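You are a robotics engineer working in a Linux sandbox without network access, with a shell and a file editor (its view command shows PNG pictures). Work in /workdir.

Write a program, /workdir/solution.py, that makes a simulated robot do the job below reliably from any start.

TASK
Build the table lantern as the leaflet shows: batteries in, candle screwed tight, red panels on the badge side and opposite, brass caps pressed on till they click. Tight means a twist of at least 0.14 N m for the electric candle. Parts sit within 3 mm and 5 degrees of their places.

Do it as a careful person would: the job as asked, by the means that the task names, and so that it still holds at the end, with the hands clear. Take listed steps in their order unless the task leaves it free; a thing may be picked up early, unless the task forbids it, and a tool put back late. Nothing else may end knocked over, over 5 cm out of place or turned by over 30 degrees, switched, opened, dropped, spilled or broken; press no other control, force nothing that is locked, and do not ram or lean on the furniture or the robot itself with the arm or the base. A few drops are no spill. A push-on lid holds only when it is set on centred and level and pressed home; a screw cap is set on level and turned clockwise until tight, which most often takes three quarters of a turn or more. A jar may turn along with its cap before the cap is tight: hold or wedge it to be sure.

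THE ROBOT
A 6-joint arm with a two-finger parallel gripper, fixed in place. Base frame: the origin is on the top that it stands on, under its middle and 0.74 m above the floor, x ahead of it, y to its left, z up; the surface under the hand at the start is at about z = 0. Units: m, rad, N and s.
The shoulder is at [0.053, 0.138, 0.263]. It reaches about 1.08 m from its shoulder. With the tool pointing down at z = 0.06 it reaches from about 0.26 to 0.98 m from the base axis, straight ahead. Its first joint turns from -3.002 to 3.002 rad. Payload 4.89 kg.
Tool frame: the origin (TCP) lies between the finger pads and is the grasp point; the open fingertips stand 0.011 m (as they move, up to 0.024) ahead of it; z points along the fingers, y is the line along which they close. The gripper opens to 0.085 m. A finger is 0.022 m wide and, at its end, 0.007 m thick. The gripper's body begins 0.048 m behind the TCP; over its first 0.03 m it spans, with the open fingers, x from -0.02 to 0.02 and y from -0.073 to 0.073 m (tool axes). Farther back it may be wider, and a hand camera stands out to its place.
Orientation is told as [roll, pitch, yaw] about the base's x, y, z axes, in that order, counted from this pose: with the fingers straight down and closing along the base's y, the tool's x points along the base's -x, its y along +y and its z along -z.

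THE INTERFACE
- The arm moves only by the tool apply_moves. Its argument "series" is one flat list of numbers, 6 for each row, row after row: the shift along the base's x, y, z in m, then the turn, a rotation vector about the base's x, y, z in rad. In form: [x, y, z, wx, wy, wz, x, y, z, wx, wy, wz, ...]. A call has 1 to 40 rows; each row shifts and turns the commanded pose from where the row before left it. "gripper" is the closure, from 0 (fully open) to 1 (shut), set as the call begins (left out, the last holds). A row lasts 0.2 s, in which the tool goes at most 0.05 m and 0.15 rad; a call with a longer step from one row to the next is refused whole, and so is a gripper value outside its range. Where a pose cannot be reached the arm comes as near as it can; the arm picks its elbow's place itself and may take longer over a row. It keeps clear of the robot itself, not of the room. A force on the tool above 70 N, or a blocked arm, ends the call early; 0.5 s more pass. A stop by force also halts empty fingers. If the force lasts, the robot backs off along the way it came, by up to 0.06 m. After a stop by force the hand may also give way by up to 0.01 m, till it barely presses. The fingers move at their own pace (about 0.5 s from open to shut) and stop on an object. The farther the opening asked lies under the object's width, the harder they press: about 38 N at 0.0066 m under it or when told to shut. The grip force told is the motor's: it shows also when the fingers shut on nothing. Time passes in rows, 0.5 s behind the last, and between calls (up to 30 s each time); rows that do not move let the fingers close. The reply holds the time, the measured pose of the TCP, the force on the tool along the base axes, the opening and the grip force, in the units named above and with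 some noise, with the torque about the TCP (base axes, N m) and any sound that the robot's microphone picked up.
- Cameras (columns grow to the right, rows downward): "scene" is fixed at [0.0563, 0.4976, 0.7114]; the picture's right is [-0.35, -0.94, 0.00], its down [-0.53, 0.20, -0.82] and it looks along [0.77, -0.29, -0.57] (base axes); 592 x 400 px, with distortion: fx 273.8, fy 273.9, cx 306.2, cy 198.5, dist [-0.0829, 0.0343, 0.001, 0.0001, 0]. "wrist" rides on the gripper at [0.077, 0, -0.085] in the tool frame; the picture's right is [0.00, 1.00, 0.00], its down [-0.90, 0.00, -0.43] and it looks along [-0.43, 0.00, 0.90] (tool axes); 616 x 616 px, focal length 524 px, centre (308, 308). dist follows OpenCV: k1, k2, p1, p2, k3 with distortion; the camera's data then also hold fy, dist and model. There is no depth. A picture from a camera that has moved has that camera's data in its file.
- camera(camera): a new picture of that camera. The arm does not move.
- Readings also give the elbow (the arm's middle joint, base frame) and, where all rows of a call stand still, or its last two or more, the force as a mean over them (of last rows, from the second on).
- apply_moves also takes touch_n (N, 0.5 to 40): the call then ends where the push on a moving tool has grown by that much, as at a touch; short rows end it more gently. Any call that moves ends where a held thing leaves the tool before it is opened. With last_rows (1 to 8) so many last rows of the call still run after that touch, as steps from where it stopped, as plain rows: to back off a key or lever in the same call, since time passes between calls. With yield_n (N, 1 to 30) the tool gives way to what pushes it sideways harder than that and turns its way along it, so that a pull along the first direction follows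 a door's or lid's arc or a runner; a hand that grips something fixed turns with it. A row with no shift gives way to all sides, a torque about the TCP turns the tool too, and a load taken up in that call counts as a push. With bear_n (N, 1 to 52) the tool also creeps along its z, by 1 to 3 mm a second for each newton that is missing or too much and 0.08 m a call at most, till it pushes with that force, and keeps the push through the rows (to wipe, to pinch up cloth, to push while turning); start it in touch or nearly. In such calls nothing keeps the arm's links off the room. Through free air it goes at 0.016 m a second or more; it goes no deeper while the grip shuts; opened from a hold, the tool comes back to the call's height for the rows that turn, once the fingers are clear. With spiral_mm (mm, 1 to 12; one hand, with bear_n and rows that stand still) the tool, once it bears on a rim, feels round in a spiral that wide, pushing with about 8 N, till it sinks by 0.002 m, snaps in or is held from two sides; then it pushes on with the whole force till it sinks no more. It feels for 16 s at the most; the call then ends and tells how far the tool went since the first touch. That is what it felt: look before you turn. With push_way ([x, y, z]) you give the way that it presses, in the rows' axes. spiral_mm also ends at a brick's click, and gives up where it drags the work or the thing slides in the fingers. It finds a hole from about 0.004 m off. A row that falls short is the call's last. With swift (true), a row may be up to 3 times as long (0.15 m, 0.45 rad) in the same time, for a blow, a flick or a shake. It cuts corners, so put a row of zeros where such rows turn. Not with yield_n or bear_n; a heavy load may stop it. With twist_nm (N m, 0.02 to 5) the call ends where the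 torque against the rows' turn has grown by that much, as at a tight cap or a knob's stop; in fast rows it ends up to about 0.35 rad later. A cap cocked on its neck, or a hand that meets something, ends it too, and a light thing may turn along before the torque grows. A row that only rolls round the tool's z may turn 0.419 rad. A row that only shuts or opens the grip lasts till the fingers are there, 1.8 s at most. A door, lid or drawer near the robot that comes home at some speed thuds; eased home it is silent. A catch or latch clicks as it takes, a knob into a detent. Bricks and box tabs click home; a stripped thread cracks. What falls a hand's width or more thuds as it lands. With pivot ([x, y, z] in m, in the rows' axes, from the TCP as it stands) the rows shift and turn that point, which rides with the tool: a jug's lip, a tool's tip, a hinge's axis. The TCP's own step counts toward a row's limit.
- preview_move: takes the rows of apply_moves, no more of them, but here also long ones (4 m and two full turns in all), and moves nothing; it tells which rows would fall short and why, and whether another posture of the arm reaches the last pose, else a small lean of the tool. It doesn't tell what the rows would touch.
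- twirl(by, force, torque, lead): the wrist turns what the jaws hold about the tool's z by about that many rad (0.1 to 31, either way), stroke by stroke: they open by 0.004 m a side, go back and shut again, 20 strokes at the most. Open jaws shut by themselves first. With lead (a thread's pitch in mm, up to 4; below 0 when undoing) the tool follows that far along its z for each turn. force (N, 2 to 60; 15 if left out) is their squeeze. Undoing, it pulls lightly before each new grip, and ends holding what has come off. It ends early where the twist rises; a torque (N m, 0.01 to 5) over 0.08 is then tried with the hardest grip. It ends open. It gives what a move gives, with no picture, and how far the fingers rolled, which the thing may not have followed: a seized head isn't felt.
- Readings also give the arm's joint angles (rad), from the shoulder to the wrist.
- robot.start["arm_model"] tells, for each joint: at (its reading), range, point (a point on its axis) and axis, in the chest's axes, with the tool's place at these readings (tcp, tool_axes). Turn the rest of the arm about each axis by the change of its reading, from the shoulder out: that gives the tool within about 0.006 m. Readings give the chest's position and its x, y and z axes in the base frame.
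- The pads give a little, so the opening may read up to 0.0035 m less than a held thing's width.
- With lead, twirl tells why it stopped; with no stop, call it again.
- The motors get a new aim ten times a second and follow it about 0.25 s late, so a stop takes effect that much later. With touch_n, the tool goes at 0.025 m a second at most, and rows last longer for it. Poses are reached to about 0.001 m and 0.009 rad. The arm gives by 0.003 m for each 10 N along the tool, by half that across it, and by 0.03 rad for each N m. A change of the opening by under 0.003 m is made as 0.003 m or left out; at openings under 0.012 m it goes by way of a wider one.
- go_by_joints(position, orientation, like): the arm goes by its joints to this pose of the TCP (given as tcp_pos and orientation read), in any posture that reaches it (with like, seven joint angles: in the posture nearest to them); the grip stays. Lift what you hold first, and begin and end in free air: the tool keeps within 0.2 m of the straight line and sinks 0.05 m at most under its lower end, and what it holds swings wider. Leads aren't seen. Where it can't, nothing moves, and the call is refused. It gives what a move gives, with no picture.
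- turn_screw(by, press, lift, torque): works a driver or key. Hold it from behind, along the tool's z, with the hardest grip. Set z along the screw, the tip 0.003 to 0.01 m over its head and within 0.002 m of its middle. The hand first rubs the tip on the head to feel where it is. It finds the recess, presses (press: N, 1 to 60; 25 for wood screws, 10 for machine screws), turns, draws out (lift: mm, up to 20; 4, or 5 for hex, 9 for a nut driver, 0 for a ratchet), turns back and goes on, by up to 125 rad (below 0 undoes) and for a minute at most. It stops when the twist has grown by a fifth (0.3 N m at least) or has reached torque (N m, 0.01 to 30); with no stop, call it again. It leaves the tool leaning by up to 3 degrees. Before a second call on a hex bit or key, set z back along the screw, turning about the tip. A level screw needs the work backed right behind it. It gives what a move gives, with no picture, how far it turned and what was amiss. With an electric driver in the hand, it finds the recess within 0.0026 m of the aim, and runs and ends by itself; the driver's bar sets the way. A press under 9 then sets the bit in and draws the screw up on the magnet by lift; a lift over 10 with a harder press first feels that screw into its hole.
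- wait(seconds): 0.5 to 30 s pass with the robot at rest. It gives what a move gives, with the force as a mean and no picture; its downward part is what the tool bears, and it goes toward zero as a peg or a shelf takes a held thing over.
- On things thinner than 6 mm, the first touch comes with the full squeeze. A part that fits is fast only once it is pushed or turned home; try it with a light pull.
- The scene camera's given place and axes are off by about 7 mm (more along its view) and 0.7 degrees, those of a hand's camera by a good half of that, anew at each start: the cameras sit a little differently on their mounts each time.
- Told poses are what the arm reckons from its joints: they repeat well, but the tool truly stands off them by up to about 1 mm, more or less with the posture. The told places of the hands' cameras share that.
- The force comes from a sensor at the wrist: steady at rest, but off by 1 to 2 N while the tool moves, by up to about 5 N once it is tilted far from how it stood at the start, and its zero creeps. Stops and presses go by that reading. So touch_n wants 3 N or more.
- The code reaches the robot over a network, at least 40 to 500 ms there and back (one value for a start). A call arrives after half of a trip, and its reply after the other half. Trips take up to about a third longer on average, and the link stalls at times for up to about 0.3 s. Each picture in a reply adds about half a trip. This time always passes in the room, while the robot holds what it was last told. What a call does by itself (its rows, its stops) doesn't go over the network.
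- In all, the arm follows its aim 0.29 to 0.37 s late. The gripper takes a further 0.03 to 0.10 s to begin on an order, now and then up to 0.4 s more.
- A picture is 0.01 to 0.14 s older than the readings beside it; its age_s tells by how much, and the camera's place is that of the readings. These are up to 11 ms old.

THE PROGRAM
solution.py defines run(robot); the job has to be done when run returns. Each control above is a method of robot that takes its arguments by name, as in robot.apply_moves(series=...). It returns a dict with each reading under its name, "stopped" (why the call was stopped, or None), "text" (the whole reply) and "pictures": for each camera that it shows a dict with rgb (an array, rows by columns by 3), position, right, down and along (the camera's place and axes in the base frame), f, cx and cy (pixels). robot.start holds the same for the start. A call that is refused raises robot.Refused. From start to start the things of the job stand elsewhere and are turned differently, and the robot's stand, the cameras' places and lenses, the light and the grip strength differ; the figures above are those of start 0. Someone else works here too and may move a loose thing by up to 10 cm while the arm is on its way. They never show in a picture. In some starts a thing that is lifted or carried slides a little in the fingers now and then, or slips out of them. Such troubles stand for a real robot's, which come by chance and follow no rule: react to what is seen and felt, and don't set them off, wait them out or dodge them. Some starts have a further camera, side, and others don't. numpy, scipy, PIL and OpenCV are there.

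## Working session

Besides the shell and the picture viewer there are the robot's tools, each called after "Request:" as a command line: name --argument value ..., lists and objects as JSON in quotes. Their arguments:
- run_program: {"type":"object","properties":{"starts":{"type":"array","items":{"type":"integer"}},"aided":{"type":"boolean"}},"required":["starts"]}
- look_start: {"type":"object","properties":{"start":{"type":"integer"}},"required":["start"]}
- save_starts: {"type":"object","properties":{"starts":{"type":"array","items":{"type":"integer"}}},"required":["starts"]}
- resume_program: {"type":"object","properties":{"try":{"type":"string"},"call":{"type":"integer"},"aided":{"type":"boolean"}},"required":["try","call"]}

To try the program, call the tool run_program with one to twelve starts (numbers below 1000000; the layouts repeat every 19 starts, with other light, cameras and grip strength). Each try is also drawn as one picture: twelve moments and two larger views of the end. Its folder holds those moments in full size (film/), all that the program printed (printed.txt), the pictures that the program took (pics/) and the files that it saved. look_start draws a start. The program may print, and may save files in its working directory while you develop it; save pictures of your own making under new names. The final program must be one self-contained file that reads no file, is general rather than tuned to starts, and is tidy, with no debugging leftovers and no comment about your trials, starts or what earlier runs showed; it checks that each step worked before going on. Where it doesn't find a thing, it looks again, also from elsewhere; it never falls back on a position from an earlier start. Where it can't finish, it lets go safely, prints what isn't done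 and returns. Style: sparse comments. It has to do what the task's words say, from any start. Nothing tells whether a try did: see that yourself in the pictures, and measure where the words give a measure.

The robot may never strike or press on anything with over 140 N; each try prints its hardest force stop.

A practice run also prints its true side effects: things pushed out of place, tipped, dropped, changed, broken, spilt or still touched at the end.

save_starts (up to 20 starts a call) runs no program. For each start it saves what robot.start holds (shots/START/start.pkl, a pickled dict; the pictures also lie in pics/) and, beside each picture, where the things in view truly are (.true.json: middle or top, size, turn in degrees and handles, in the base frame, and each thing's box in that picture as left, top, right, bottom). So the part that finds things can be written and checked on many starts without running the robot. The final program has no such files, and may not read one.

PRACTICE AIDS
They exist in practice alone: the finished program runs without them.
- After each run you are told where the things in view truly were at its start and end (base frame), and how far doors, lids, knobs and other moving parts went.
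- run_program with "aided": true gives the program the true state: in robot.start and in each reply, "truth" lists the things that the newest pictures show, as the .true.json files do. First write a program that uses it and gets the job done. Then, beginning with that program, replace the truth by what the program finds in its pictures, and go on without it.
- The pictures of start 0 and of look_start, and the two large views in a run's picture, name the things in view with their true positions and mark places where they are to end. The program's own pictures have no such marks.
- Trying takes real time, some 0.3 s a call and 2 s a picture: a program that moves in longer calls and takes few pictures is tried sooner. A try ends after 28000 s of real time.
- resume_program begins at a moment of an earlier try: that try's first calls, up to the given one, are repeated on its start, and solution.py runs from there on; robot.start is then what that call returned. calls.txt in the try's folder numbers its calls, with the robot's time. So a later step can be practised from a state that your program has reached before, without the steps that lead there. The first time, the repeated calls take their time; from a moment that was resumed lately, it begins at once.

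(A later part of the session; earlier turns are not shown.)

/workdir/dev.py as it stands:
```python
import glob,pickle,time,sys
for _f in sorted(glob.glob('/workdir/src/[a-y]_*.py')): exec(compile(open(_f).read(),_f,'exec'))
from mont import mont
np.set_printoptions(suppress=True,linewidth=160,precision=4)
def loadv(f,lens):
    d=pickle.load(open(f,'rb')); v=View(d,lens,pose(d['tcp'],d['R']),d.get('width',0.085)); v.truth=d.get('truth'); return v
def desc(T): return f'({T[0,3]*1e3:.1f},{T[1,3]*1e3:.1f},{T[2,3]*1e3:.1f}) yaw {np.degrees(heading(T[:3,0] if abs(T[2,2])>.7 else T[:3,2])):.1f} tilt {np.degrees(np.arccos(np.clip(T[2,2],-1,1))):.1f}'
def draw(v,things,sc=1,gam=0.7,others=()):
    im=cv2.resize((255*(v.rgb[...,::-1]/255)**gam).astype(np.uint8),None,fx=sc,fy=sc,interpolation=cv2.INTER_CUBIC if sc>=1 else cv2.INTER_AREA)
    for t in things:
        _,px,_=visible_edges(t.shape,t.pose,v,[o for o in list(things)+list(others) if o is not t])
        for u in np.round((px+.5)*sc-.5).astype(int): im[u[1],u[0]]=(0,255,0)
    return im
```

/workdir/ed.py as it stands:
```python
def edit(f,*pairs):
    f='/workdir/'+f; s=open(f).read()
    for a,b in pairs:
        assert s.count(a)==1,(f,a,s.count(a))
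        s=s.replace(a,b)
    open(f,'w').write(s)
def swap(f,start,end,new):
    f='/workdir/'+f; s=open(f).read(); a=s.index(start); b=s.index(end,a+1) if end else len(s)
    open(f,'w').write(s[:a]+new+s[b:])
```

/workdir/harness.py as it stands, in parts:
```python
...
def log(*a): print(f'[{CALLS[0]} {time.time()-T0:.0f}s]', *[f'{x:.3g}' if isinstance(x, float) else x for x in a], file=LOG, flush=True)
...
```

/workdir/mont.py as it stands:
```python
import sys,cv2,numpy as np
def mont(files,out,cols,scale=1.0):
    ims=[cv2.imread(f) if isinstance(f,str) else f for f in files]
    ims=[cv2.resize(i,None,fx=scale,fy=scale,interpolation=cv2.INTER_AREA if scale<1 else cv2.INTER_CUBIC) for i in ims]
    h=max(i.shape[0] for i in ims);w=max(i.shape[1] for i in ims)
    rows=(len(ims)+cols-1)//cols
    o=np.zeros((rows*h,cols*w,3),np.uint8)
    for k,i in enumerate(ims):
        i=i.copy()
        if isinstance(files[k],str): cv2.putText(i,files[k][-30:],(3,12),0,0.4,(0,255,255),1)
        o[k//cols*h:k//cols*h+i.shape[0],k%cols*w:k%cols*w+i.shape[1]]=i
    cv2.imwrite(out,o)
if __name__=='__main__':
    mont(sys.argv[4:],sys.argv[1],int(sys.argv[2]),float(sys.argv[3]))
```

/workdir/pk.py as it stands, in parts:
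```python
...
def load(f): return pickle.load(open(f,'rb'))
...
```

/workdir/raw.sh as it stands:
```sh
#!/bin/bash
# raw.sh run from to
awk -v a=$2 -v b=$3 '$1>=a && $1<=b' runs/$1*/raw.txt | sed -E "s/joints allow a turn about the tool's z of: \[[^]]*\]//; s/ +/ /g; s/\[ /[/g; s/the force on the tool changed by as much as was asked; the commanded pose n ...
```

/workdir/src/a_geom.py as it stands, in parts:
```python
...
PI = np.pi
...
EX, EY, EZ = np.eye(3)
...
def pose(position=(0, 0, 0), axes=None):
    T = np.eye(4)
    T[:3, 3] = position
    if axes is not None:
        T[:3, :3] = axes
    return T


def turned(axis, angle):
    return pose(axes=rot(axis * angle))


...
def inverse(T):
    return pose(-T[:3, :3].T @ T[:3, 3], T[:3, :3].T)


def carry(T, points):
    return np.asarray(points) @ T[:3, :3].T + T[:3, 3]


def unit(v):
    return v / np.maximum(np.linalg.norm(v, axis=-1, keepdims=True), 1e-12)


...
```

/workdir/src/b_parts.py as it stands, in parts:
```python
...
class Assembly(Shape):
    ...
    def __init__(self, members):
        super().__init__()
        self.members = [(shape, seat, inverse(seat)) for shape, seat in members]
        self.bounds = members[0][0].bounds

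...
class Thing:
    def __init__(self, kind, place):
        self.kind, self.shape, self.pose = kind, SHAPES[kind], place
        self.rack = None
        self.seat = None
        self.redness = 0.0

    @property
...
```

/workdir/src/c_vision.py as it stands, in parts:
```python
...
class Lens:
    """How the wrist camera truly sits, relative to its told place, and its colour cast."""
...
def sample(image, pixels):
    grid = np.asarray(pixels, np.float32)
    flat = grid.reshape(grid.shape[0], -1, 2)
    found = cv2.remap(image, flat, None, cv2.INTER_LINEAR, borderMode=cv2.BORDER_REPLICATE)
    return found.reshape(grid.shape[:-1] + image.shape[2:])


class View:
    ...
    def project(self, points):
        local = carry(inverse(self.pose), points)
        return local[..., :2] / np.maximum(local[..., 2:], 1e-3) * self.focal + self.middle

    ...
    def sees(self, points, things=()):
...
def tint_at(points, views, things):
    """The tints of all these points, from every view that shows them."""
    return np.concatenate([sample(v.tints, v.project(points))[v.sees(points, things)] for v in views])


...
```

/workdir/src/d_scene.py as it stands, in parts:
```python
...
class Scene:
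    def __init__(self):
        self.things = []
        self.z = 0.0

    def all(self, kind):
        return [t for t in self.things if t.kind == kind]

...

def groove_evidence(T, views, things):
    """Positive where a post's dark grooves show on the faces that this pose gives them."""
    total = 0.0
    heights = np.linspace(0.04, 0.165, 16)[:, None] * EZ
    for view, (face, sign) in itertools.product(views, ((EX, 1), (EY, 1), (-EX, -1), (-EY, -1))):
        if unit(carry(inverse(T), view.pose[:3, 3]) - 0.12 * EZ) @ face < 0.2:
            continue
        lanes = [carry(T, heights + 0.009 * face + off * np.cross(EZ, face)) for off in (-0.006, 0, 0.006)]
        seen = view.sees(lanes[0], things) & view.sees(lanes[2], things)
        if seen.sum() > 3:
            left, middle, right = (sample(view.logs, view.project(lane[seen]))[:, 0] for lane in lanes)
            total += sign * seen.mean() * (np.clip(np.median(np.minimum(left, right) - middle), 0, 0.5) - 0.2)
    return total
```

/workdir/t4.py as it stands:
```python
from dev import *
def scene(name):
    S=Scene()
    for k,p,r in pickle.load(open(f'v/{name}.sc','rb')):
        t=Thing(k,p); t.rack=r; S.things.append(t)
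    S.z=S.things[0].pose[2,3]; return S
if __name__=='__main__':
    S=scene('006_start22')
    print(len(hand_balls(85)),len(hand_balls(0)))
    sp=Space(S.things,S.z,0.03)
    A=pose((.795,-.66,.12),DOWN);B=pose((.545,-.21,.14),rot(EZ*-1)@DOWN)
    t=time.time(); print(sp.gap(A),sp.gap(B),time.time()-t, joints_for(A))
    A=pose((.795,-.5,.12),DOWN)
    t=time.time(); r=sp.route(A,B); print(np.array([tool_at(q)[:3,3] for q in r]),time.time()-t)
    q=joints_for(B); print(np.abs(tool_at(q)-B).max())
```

View /workdir/v/a.png

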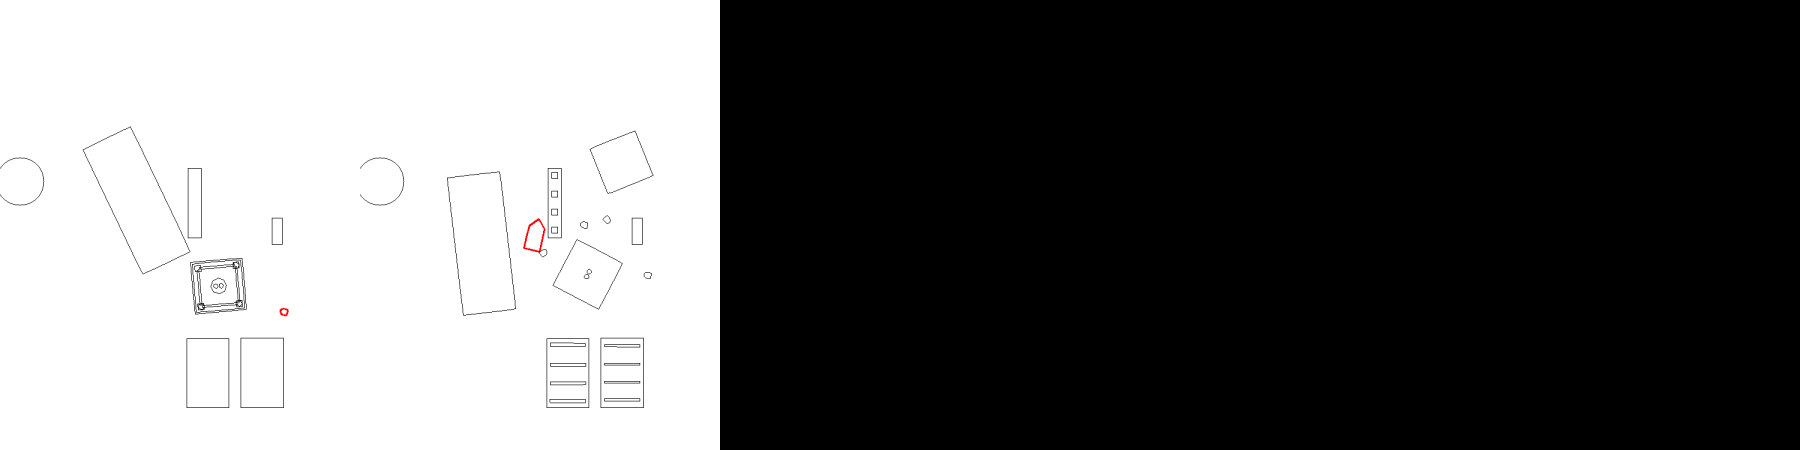

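```bash
cd /workdir && for r in 007 008 009 010; do echo == $r; grep -vE "^(base|post|panel|strip|cap|battery|candle|frame|holder|leaflet) " runs/${r}_start22/log.txt | cut -c1-150 | head -22; done
```

```text
== 007
[21 43s] coarse ['base', 'leaflet', 'post rack', 'post', 'post', 'post', 'post', 'panel rack', 'panel', 'panel', 'panel', 'panel', 'strip rack', 'stri
[29 69s] seen base (659.8,-329.2,20.0) yaw 171.0 tilt 0.0 [ 0.8   2.21 -0.62]
[35 81s] felt base (659.8,-329.2,19.9) yaw 171.0 tilt 0.0 0.885 [ 0.79  2.16 -0.56] [-1.56  2.5  -0.19]
[35 108s] base (659.8,-329.2,19.9) yaw 171.0 tilt 0.0
[35 108s] saved
== 008
[35 55s] plan 0.18 d(0.0,0.0,63.3)mm r(0,3142,0) [-0.44  0.99  1.04  2.02  1.57 -0.44] [-0.69  0.7   1.55  2.24  1.57 -2.5 ]
[38 59s] prepick d(-0.2,0.3,0.0)mm r(0,0,0) 0.625 77
[39 60s]    trim [-0.08  0.46 -0.  ]
[40 62s] gripped 0.0136 d(0.1,0.5,0.3)mm r(0,4,0) [-0.8  0.3  0.8]
[45 74s] base d(-0.1,-0.2,-0.1)mm r(0,0,-0) 0.892 200
[45 74s] held d(0.3,0.1,0.0)mm r(-0,5,0) foot [ 0.04 -0.66 -0.05] 0.673 40
[46 76s]    trim [-0.39 -0.3   0.  ]
[47 77s]    trim [-0.56 -0.41 -0.  ]
[48 79s]    trim [-0.16  0.49 -0.  ]
[49 80s]    trim [-0.26  0.39 -0.  ]
[50 81s]    trim [ 0.34 -0.91  0.  ]
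[52 84s] stopped in row 4: the force on the tool changed by as much as was asked; the commanded pose now lies on the row's line, as far along as the t
[52 84s] released at d(-8.8,0.5,53.6)mm r(-5,-3,-1177)
[55 88s] plan 0.18 d(0.0,0.0,63.3)mm r(0,3142,0) [-0.66  0.45  2.08  2.53  1.57 -0.66] [-0.71  0.67  1.6   2.27  1.57  2.59]
== 009
[46 20s] [0.  0.3 0. ] [ 0.63  0.07 -0.  ]
[47 22s] [0.  0.6 0. ] [ 0.63  0.07 -0.  ]
[48 23s] [0.  0.9 0. ] [ 0.63  0.07 -0.  ]
[49 25s] [0.  1.2 0. ] [ 0.13  1.57 -0.1 ]
[50 26s] [0.  1.5 0. ] [ 0.23  1.47 -0.  ]
[51 27s] [0.  1.8 0. ] [ 0.23  1.47 -0.  ]
[52 28s] [0.  1.5 0. ] [ 0.23  1.47 -0.  ]
[53 29s] [0.  1.2 0. ] [ 0.23  1.47 -0.  ]
[54 30s] [0.  0.9 0. ] [ 0.23  1.47 -0.  ]
[55 32s] [0.  0.6 0. ] [ 0.73 -0.03 -0.2 ]
[56 33s] [0.  0.3 0. ] [ 0.73 -0.03 -0.2 ]
[57 34s] [0. 0. 0.] [ 0.73 -0.03 -0.2 ]
[58 35s] [0.3 0.  0. ] [ 0.73 -0.03 -0.2 ]
[59 37s] [0.6 0.  0. ] [ 0.73 -0.03 -0.2 ]
[60 38s] [0.9 0.  0. ] [ 1.83 -0.23 -0.3 ]
[61 39s] [1.2 0.  0. ] [ 1.83 -0.23 -0.3 ]
[62 40s] [0.9 0.  0. ] [ 1.73 -0.23 -0.3 ]
[63 42s] [0.6 0.  0. ] [ 1.73 -0.23 -0.3 ]
[64 43s] [0.3 0.  0. ] [ 0.63 -0.03 -0.3 ]
[65 45s] [0. 0. 0.] [ 0.63 -0.03 -0.4 ]
[67 71s] d(-0.6,-1.9,7.1)mm r(5,2,-1179)
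[68 72s] d(-0.6,-1.9,7.1)mm r(5,2,-1179)
== 010
[35 1s] plan 0 d(0.0,0.0,53.3)mm r(0,3142,0) [-0.44  1.    1.04  2.04  1.57 -0.44] [-0.69  0.69  1.55  2.23  1.57  2.61]
[38 6s] prepick d(0.3,0.3,0.0)mm r(0,0,0) 0.674 77
[39 8s]    trim [0.01 0.07 0.  ]
[40 9s] gripped 0.0136 d(-0.0,0.1,-0.3)mm r(0,4,0) [ 0.3 -0.4 -0.1]
[45 24s] base d(-0.2,-0.1,-0.0)mm r(0,0,-0) 0.88 166
[45 24s] held d(1.0,0.2,0.1)mm r(-1,-15,0) foot [ 0.21 -0.27 -0.1 ] 0.701 29
[46 27s] enter True d(-0.4,0.7,15.1)mm r(-1,-4,3) [ 1.2 -0.1 -3.4]
[47 30s] home False d(-2.0,0.4,-2.1)mm r(-1,3,3) [-1.7  3.2 22.4]
[47 30s] released at d(-10.5,0.3,32.9)mm r(-1,3,3)
[50 35s] plan 0 d(0.0,0.0,53.3)mm r(0,3142,0) [-0.66  0.47  2.08  2.55  1.57 -0.66] [-0.71  0.66  1.6   2.26  1.57  2.59]
[53 43s] prepick d(0.3,-0.2,0.0)mm r(0,0,0) 0.67 77
[54 44s]    trim [-0.19  0.26 -0.  ]
[55 45s] gripped 0.014 d(0.2,0.3,2.1)mm r(-0,2,-2) [0. 0. 0.]
[60 59s] base d(-0.2,-0.0,-0.1)mm r(0,0,0) 0.875 195
[60 59s] held d(0.5,-0.1,0.1)mm r(1,8,-0) foot [ 0.97 -0.01 -0.07] 0.707 22
[61 63s] enter False d(-0.4,0.3,16.0)mm r(-1,-0,7) [1.4 0.9 8.9]
[62 66s] home False d(-1.8,0.3,-8.0)mm r(1,3,7) [ 1.2  3.3 22.2]
[62 66s] released at d(6.4,0.3,26.9)mm r(1,3,7)
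[65 71s] plan 0 d(0.0,0.0,155.2)mm r(0,3142,0) [-0.52  0.31  1.94  2.25  1.57 -2.09] [-0.59  0.65  1.37  2.02  1.57  2.71]
[69 81s] prepick d(-0.2,0.2,0.0)mm r(0,-0,0) 0.709 100
[70 82s]    trim [-0.02  0.12 -0.  ]
[71 84s] gripped 0.0178 d(-0.1,0.0,1.7)mm r(-4,2,3) [-0.1 -0.8  0.9]
```

```bash
cd /workdir && cat runs/012_start22/log.txt | cut -c1-140 | tail -24; ./raw.sh 012 100 118 | cut -c1-260 | tail -9
```

```text
105 2 [0. 0. 0. ] {'gripper': 1.0} t 232.0 [660. -329.7 112.6] [0.0,0.001,2.204] F [-0.5,-0.9,-0.3] M [0.1,-0.03,0.0] w 0.0476 30.1| mean force: [-0.56,-0.93,0.01] 
106 8 [0. 0. -0.69 -1.82 0.32 -1440. ] {'twist_nm': 0.2} t 234.4 [659.3 -329.8 112.3] [0.0,0.002,1.262] F [-0.4,0.6,0.4] M [-0.08,-0.09,-0.21] w 0.0476 30.3 stopped in row 7: the torque grew by the amount asked; the commanded pose is now the measured one 
107 2 [0. 0. 0. ] {} t 235.7 [659.3 -329.8 112.3] [-0.002,0.002,1.263] F [-0.2,0.5,0.7] M [-0.06,-0.16,-0.23] w 0.0476 30.6| mean force: [-0.16,0.4,0.5] 
108 1 [0. 0. 0. -0.01 -0.04 -20. ] {} t 236.8 [659.3 -329.8 112.3] [-0.002,0.002,1.253] F [-0.9,0.2,1.0] M [-0.04,-0.14,0.23] w 0.0476 30.2| 
109 1 [0. 0. 0. -0.01 -0.04 -20. ] {} t 237.9 [659.3 -329.8 112.2] [-0.001,0.002,1.234] F [-0.8,-0.2,0.2] M [0.04,-0.08,0.24] w 0.0476 30.6| 
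110 1 [0. 0. 0. -0.01 -0.04 -20. ] {} t 239.1 [659.3 -329.8 112.2] [-0.002,0.002,1.215] F [-0.7,0.1,0.0] M [-0.01,-0.07,0.24] w 0.0476 30.7| 
111 1 [0. 0. 0. -0.01 -0.04 -20. ] {} t 240.2 [659.3 -329.8 112.2] [-0.004,0.002,1.196] F [-1.0,0.3,0.0] M [-0.06,-0.11,0.25] w 0.0476 31.0| 
112 1 [0. 0. 0. -0.01 -0.04 -20. ] {} t 241.4 [659.2 -329.7 112.2] [-0.003,0.002,1.173] F [-0.2,-0.5,-0.2] M [0.08,0.01,0.24] w 0.0476 30.4| 
113 2 [0. 0. 0. ] {'gripper': 0.2941176470588236} t 242.9 [659.2 -329.8 112.1] [-0.003,0.004,1.164] F [0.1,-0.3,0.0] M [0.03,0.02,0.0] w 0.0605 0.1| mean force: [-0.19,-0.23,-0.13] 
```

```bash
cd /workdir && cat > t10.py <<'E'
from sv import *
import os
for d in sorted(glob.glob('runs/00[56]_*')):
    S=pickle.load(open('v/'+os.path.basename(d)+'.sc','rb')); things=[]
    for k,p,r in S: t=Thing(k,p); t.rack=r; things.append(t)
    fs=sorted(glob.glob(d+'/v*.pkl')); print(d,len(fs),list(pickle.load(open(fs[0],'rb')).keys())); 
E
python3 t10.py | head -3; sed -n 1,10p t3.py
```

```text
from dev import *
import os
ims=[]
for d in sorted(glob.glob('runs/00[56]_start*')):
    lens=Lens(); vs=[loadv(f'{d}/s{k}.pkl',lens) for k in range(10)]+[loadv(f,lens) for f in sorted(glob.glob(d+'/b?.pkl'))]
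    lens.error,lens.cast,T=pickle.load(open('v/'+os.path.basename(d)+'.cal','rb'))
    S=Scene(); S.z=T[2,3]; S.things=[Thing('base',T)]
    P=Plan(vs,(0.05,-0.85),(1.05,0.75)); t=time.time()
    o=d[-7:]
    for k in ('leaflet',):Traceback (most recent call last):
  File "/workdir/t10.py", line 6, in <module>
    fs=sorted(glob.glob(d+'/v*.pkl')); print(d,len(fs),list(pickle.load(open(fs[0],'rb')).keys()));
                                                                             ~~^^^
IndexError: list index out of range
```

```bash
cd /workdir && cat > t10.py <<'E'
from t4 import *
import os
def survey(d):
    lens=Lens(); vs=[loadv(f'{d}/s{k}.pkl',lens) for k in range(10)]+[loadv(f,lens) for f in sorted(glob.glob(d+'/b?.pkl'))]
    lens.error,lens.cast,T=pickle.load(open('v/'+os.path.basename(d)+'.cal','rb'))
    return scene(os.path.basename(d)),vs
if __name__=='__main__':
  ims=[]
  for d in sorted(glob.glob('runs/00[56]_*')):
    S,vs=survey(d); o=d[-7:]
    x,z=np.meshgrid(np.linspace(-.04,.04,9),np.linspace(.02,.095,9))
    for p in S.all('panel'):
        t=np.concatenate([tint_at(carry(p.pose,np.c_[x.ravel(),0*x.ravel()+s*.004,z.ravel()]),[v for v in vs if s*unit(carry(inverse(p.pose),v.pose[:3,3]))[1]>.2]or vs[:0] ,S.things) if any(s*unit(carry(inverse(p.pose),v.pose[:3,3]))[1]>.2 for v in vs) else np.zeros((0,3)) for s in (-1,1)])
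        w=t[:,0]-t[:,2]; g=t[:,0]-t[:,1]
        o+=f' | {len(t)} r{np.mean(g>.7):.2f} b{np.mean(w<-.1):.2f}' if len(t) else ' | none'
    print(o)
    b=S.things[0]; row=[]
    for k in range(4):
        T=b.pose@turned(EZ,k*PI/2); x,z=np.meshgrid(np.arange(-.04,.04,.0005),np.arange(.04,0,-.0005))
        P=carry(T,np.dstack([x,0*x-.0755,z])); c=P[40,80]
        v=max(vs,key=lambda v:v.sees(c[None],S.things[1:])[0]*(unit(v.pose[:3,3]-c)@-T[:3,1])/np.linalg.norm(v.pose[:3,3]-c))
        row.append(sample(v.rgb,v.project(P))[...,::-1])
    ims.append(np.hstack(row))
  mont(ims,'v/a.png',2,1)
E
python3 t10.py
```

```text
_start0 | 144 r0.19 b0.00 | 87 r0.00 b0.45 | 223 r0.20 b0.00 | 209 r0.00 b0.45
start12 | 53 r0.28 b0.00 | 69 r0.00 b0.43 | 104 r0.20 b0.00 | 265 r0.00 b0.47
start17 | 53 r0.28 b0.00 | 74 r0.00 b0.39 | 89 r0.20 b0.00 | 320 r0.00 b0.46
_start4 | 57 r0.19 b0.00 | 82 r0.00 b0.34 | 125 r0.15 b0.00 | 193 r0.00 b0.30
start19 | 144 r0.23 b0.00 | 171 r0.00 b0.47 | 227 r0.23 b0.00 | 209 r0.00 b0.51
start22 | 60 r0.27 b0.00 | 74 r0.00 b0.50 | 104 r0.23 b0.00 | 173 r0.00 b0.51
start26 | 60 r0.27 b0.00 | 75 r0.00 b0.44 | 117 r0.24 b0.00 | 102 r0.00 b0.46
start28 | 57 r0.28 b0.00 | 73 r0.00 b0.47 | 127 r0.24 b0.00 | 254 r0.00 b0.49
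start32 | 57 r0.26 b0.00 | 73 r0.00 b0.49 | 135 r0.29 b0.00 | 235 r0.00 b0.51
start35 | 60 r0.27 b0.00 | 74 r0.00 b0.49 | 116 r0.22 b0.00 | 133 r0.00 b0.50
```

View /workdir/v/a.png

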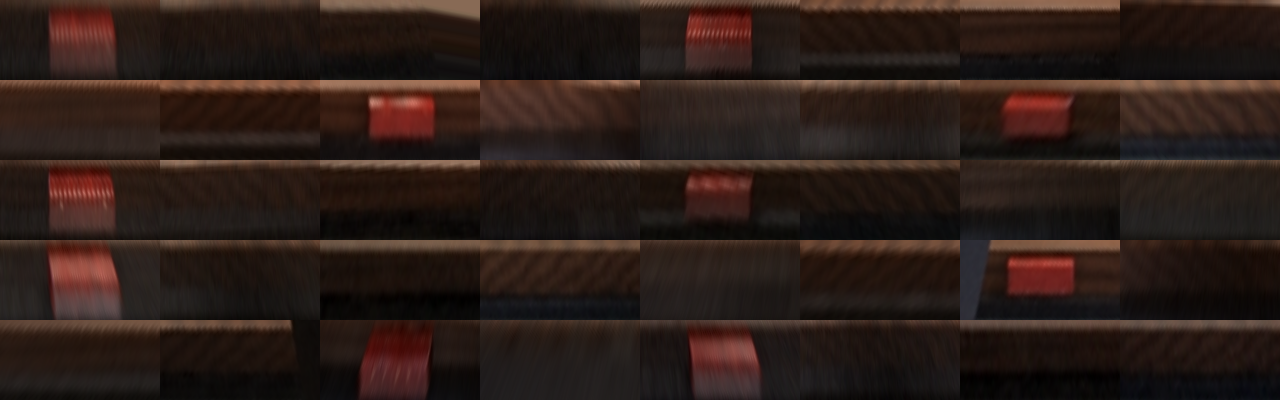

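```bash
cd /workdir && python3 - <<'E'
from ed import *
edit('src/b_parts.py',('''        self.rack = None
        self.seat = None
        self.redness = 0.0
''','''        self.rack = self.seat = None
        self.red = self.secured = self.astray = False
'''))
edit('src/d_scene.py',('''    def __init__(self):
        self.things = []
        self.z = 0.0
''','''    def __init__(self, things=(), z=0.0):
        self.things, self.z = list(things), z
'''),
('def groove_evidence(','''def redness(panel, views, things):
    """The share of a panel's print that looks red less the share that looks blue, or 0 if too little shows."""
    x, z = (grid.ravel() for grid in np.meshgrid(np.linspace(-0.04, 0.04, 9), np.linspace(0.02, 0.095, 9)))
    tints = [np.zeros((0, 3))]
    for view in views:
        facing = unit(carry(inverse(panel.pose), view.pose[:3, 3]))[1]
        if abs(facing) > 0.2:
            tints.append(tint_at(carry(panel.pose, np.c_[x, 0 * x + 0.004 * np.sign(facing), z]), [view], things))
    t = np.concatenate(tints)
    return np.mean(t[:, 0] - t[:, 1] > 0.7) - np.mean(t[:, 0] - t[:, 2] < -0.1) if len(t) > 25 else 0.0


def facing_badge(T, views, things):
    """The base's pose, turned by quarters so that its red badge lies toward -y."""
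    badge = np.c_[np.linspace(-0.012, 0.012, 9), np.full(9, -0.0772), np.full(9, 0.029)]

    def glow(P):
        t = tint_at(carry(P, badge), views, [*things, Thing("base", P)])
        return np.percentile(2 * t[:, 0] - 1.5 * t[:, 1], 75) if len(t) else -np.inf
    log('badge', np.array([glow(T @ turned(EZ, k * PI / 2)) for k in range(4)]))  # DEV
    return max((T @ turned(EZ, k * PI / 2) for k in range(4)), key=glow)


def groove_evidence('''))
edit('dev.py',('from mont import mont','from mont import mont\nlog=print'))
E
cat > t9.py <<'E'
from t10 import *
for d in sorted(glob.glob('runs/00[56]_*')):
    S,vs=survey(d); facing_badge(S.things[0].pose,vs,S.things[1:])
E
python3 t9.py
```

```text
badge [1.1114 0.1104 0.1889 0.0765]
badge [1.1258 0.111  0.2195 0.0021]
badge [-0.0342  0.143   1.284   0.0871]
badge [-0.1069 -0.0406  1.5157  0.3133]
badge [1.0567 0.0131 0.1828 0.0172]
badge [ 1.2869  0.1237 -0.0042 -0.0723]
badge [ 0.9957 -0.0498 -0.0206  0.2392]
badge [-0.0832  0.117   1.6373 -0.1648]
badge [ 0.0916 -0.0102  1.2122 -0.1592]
badge [ 1.0785  0.0101 -0.0377  0.0733]
```

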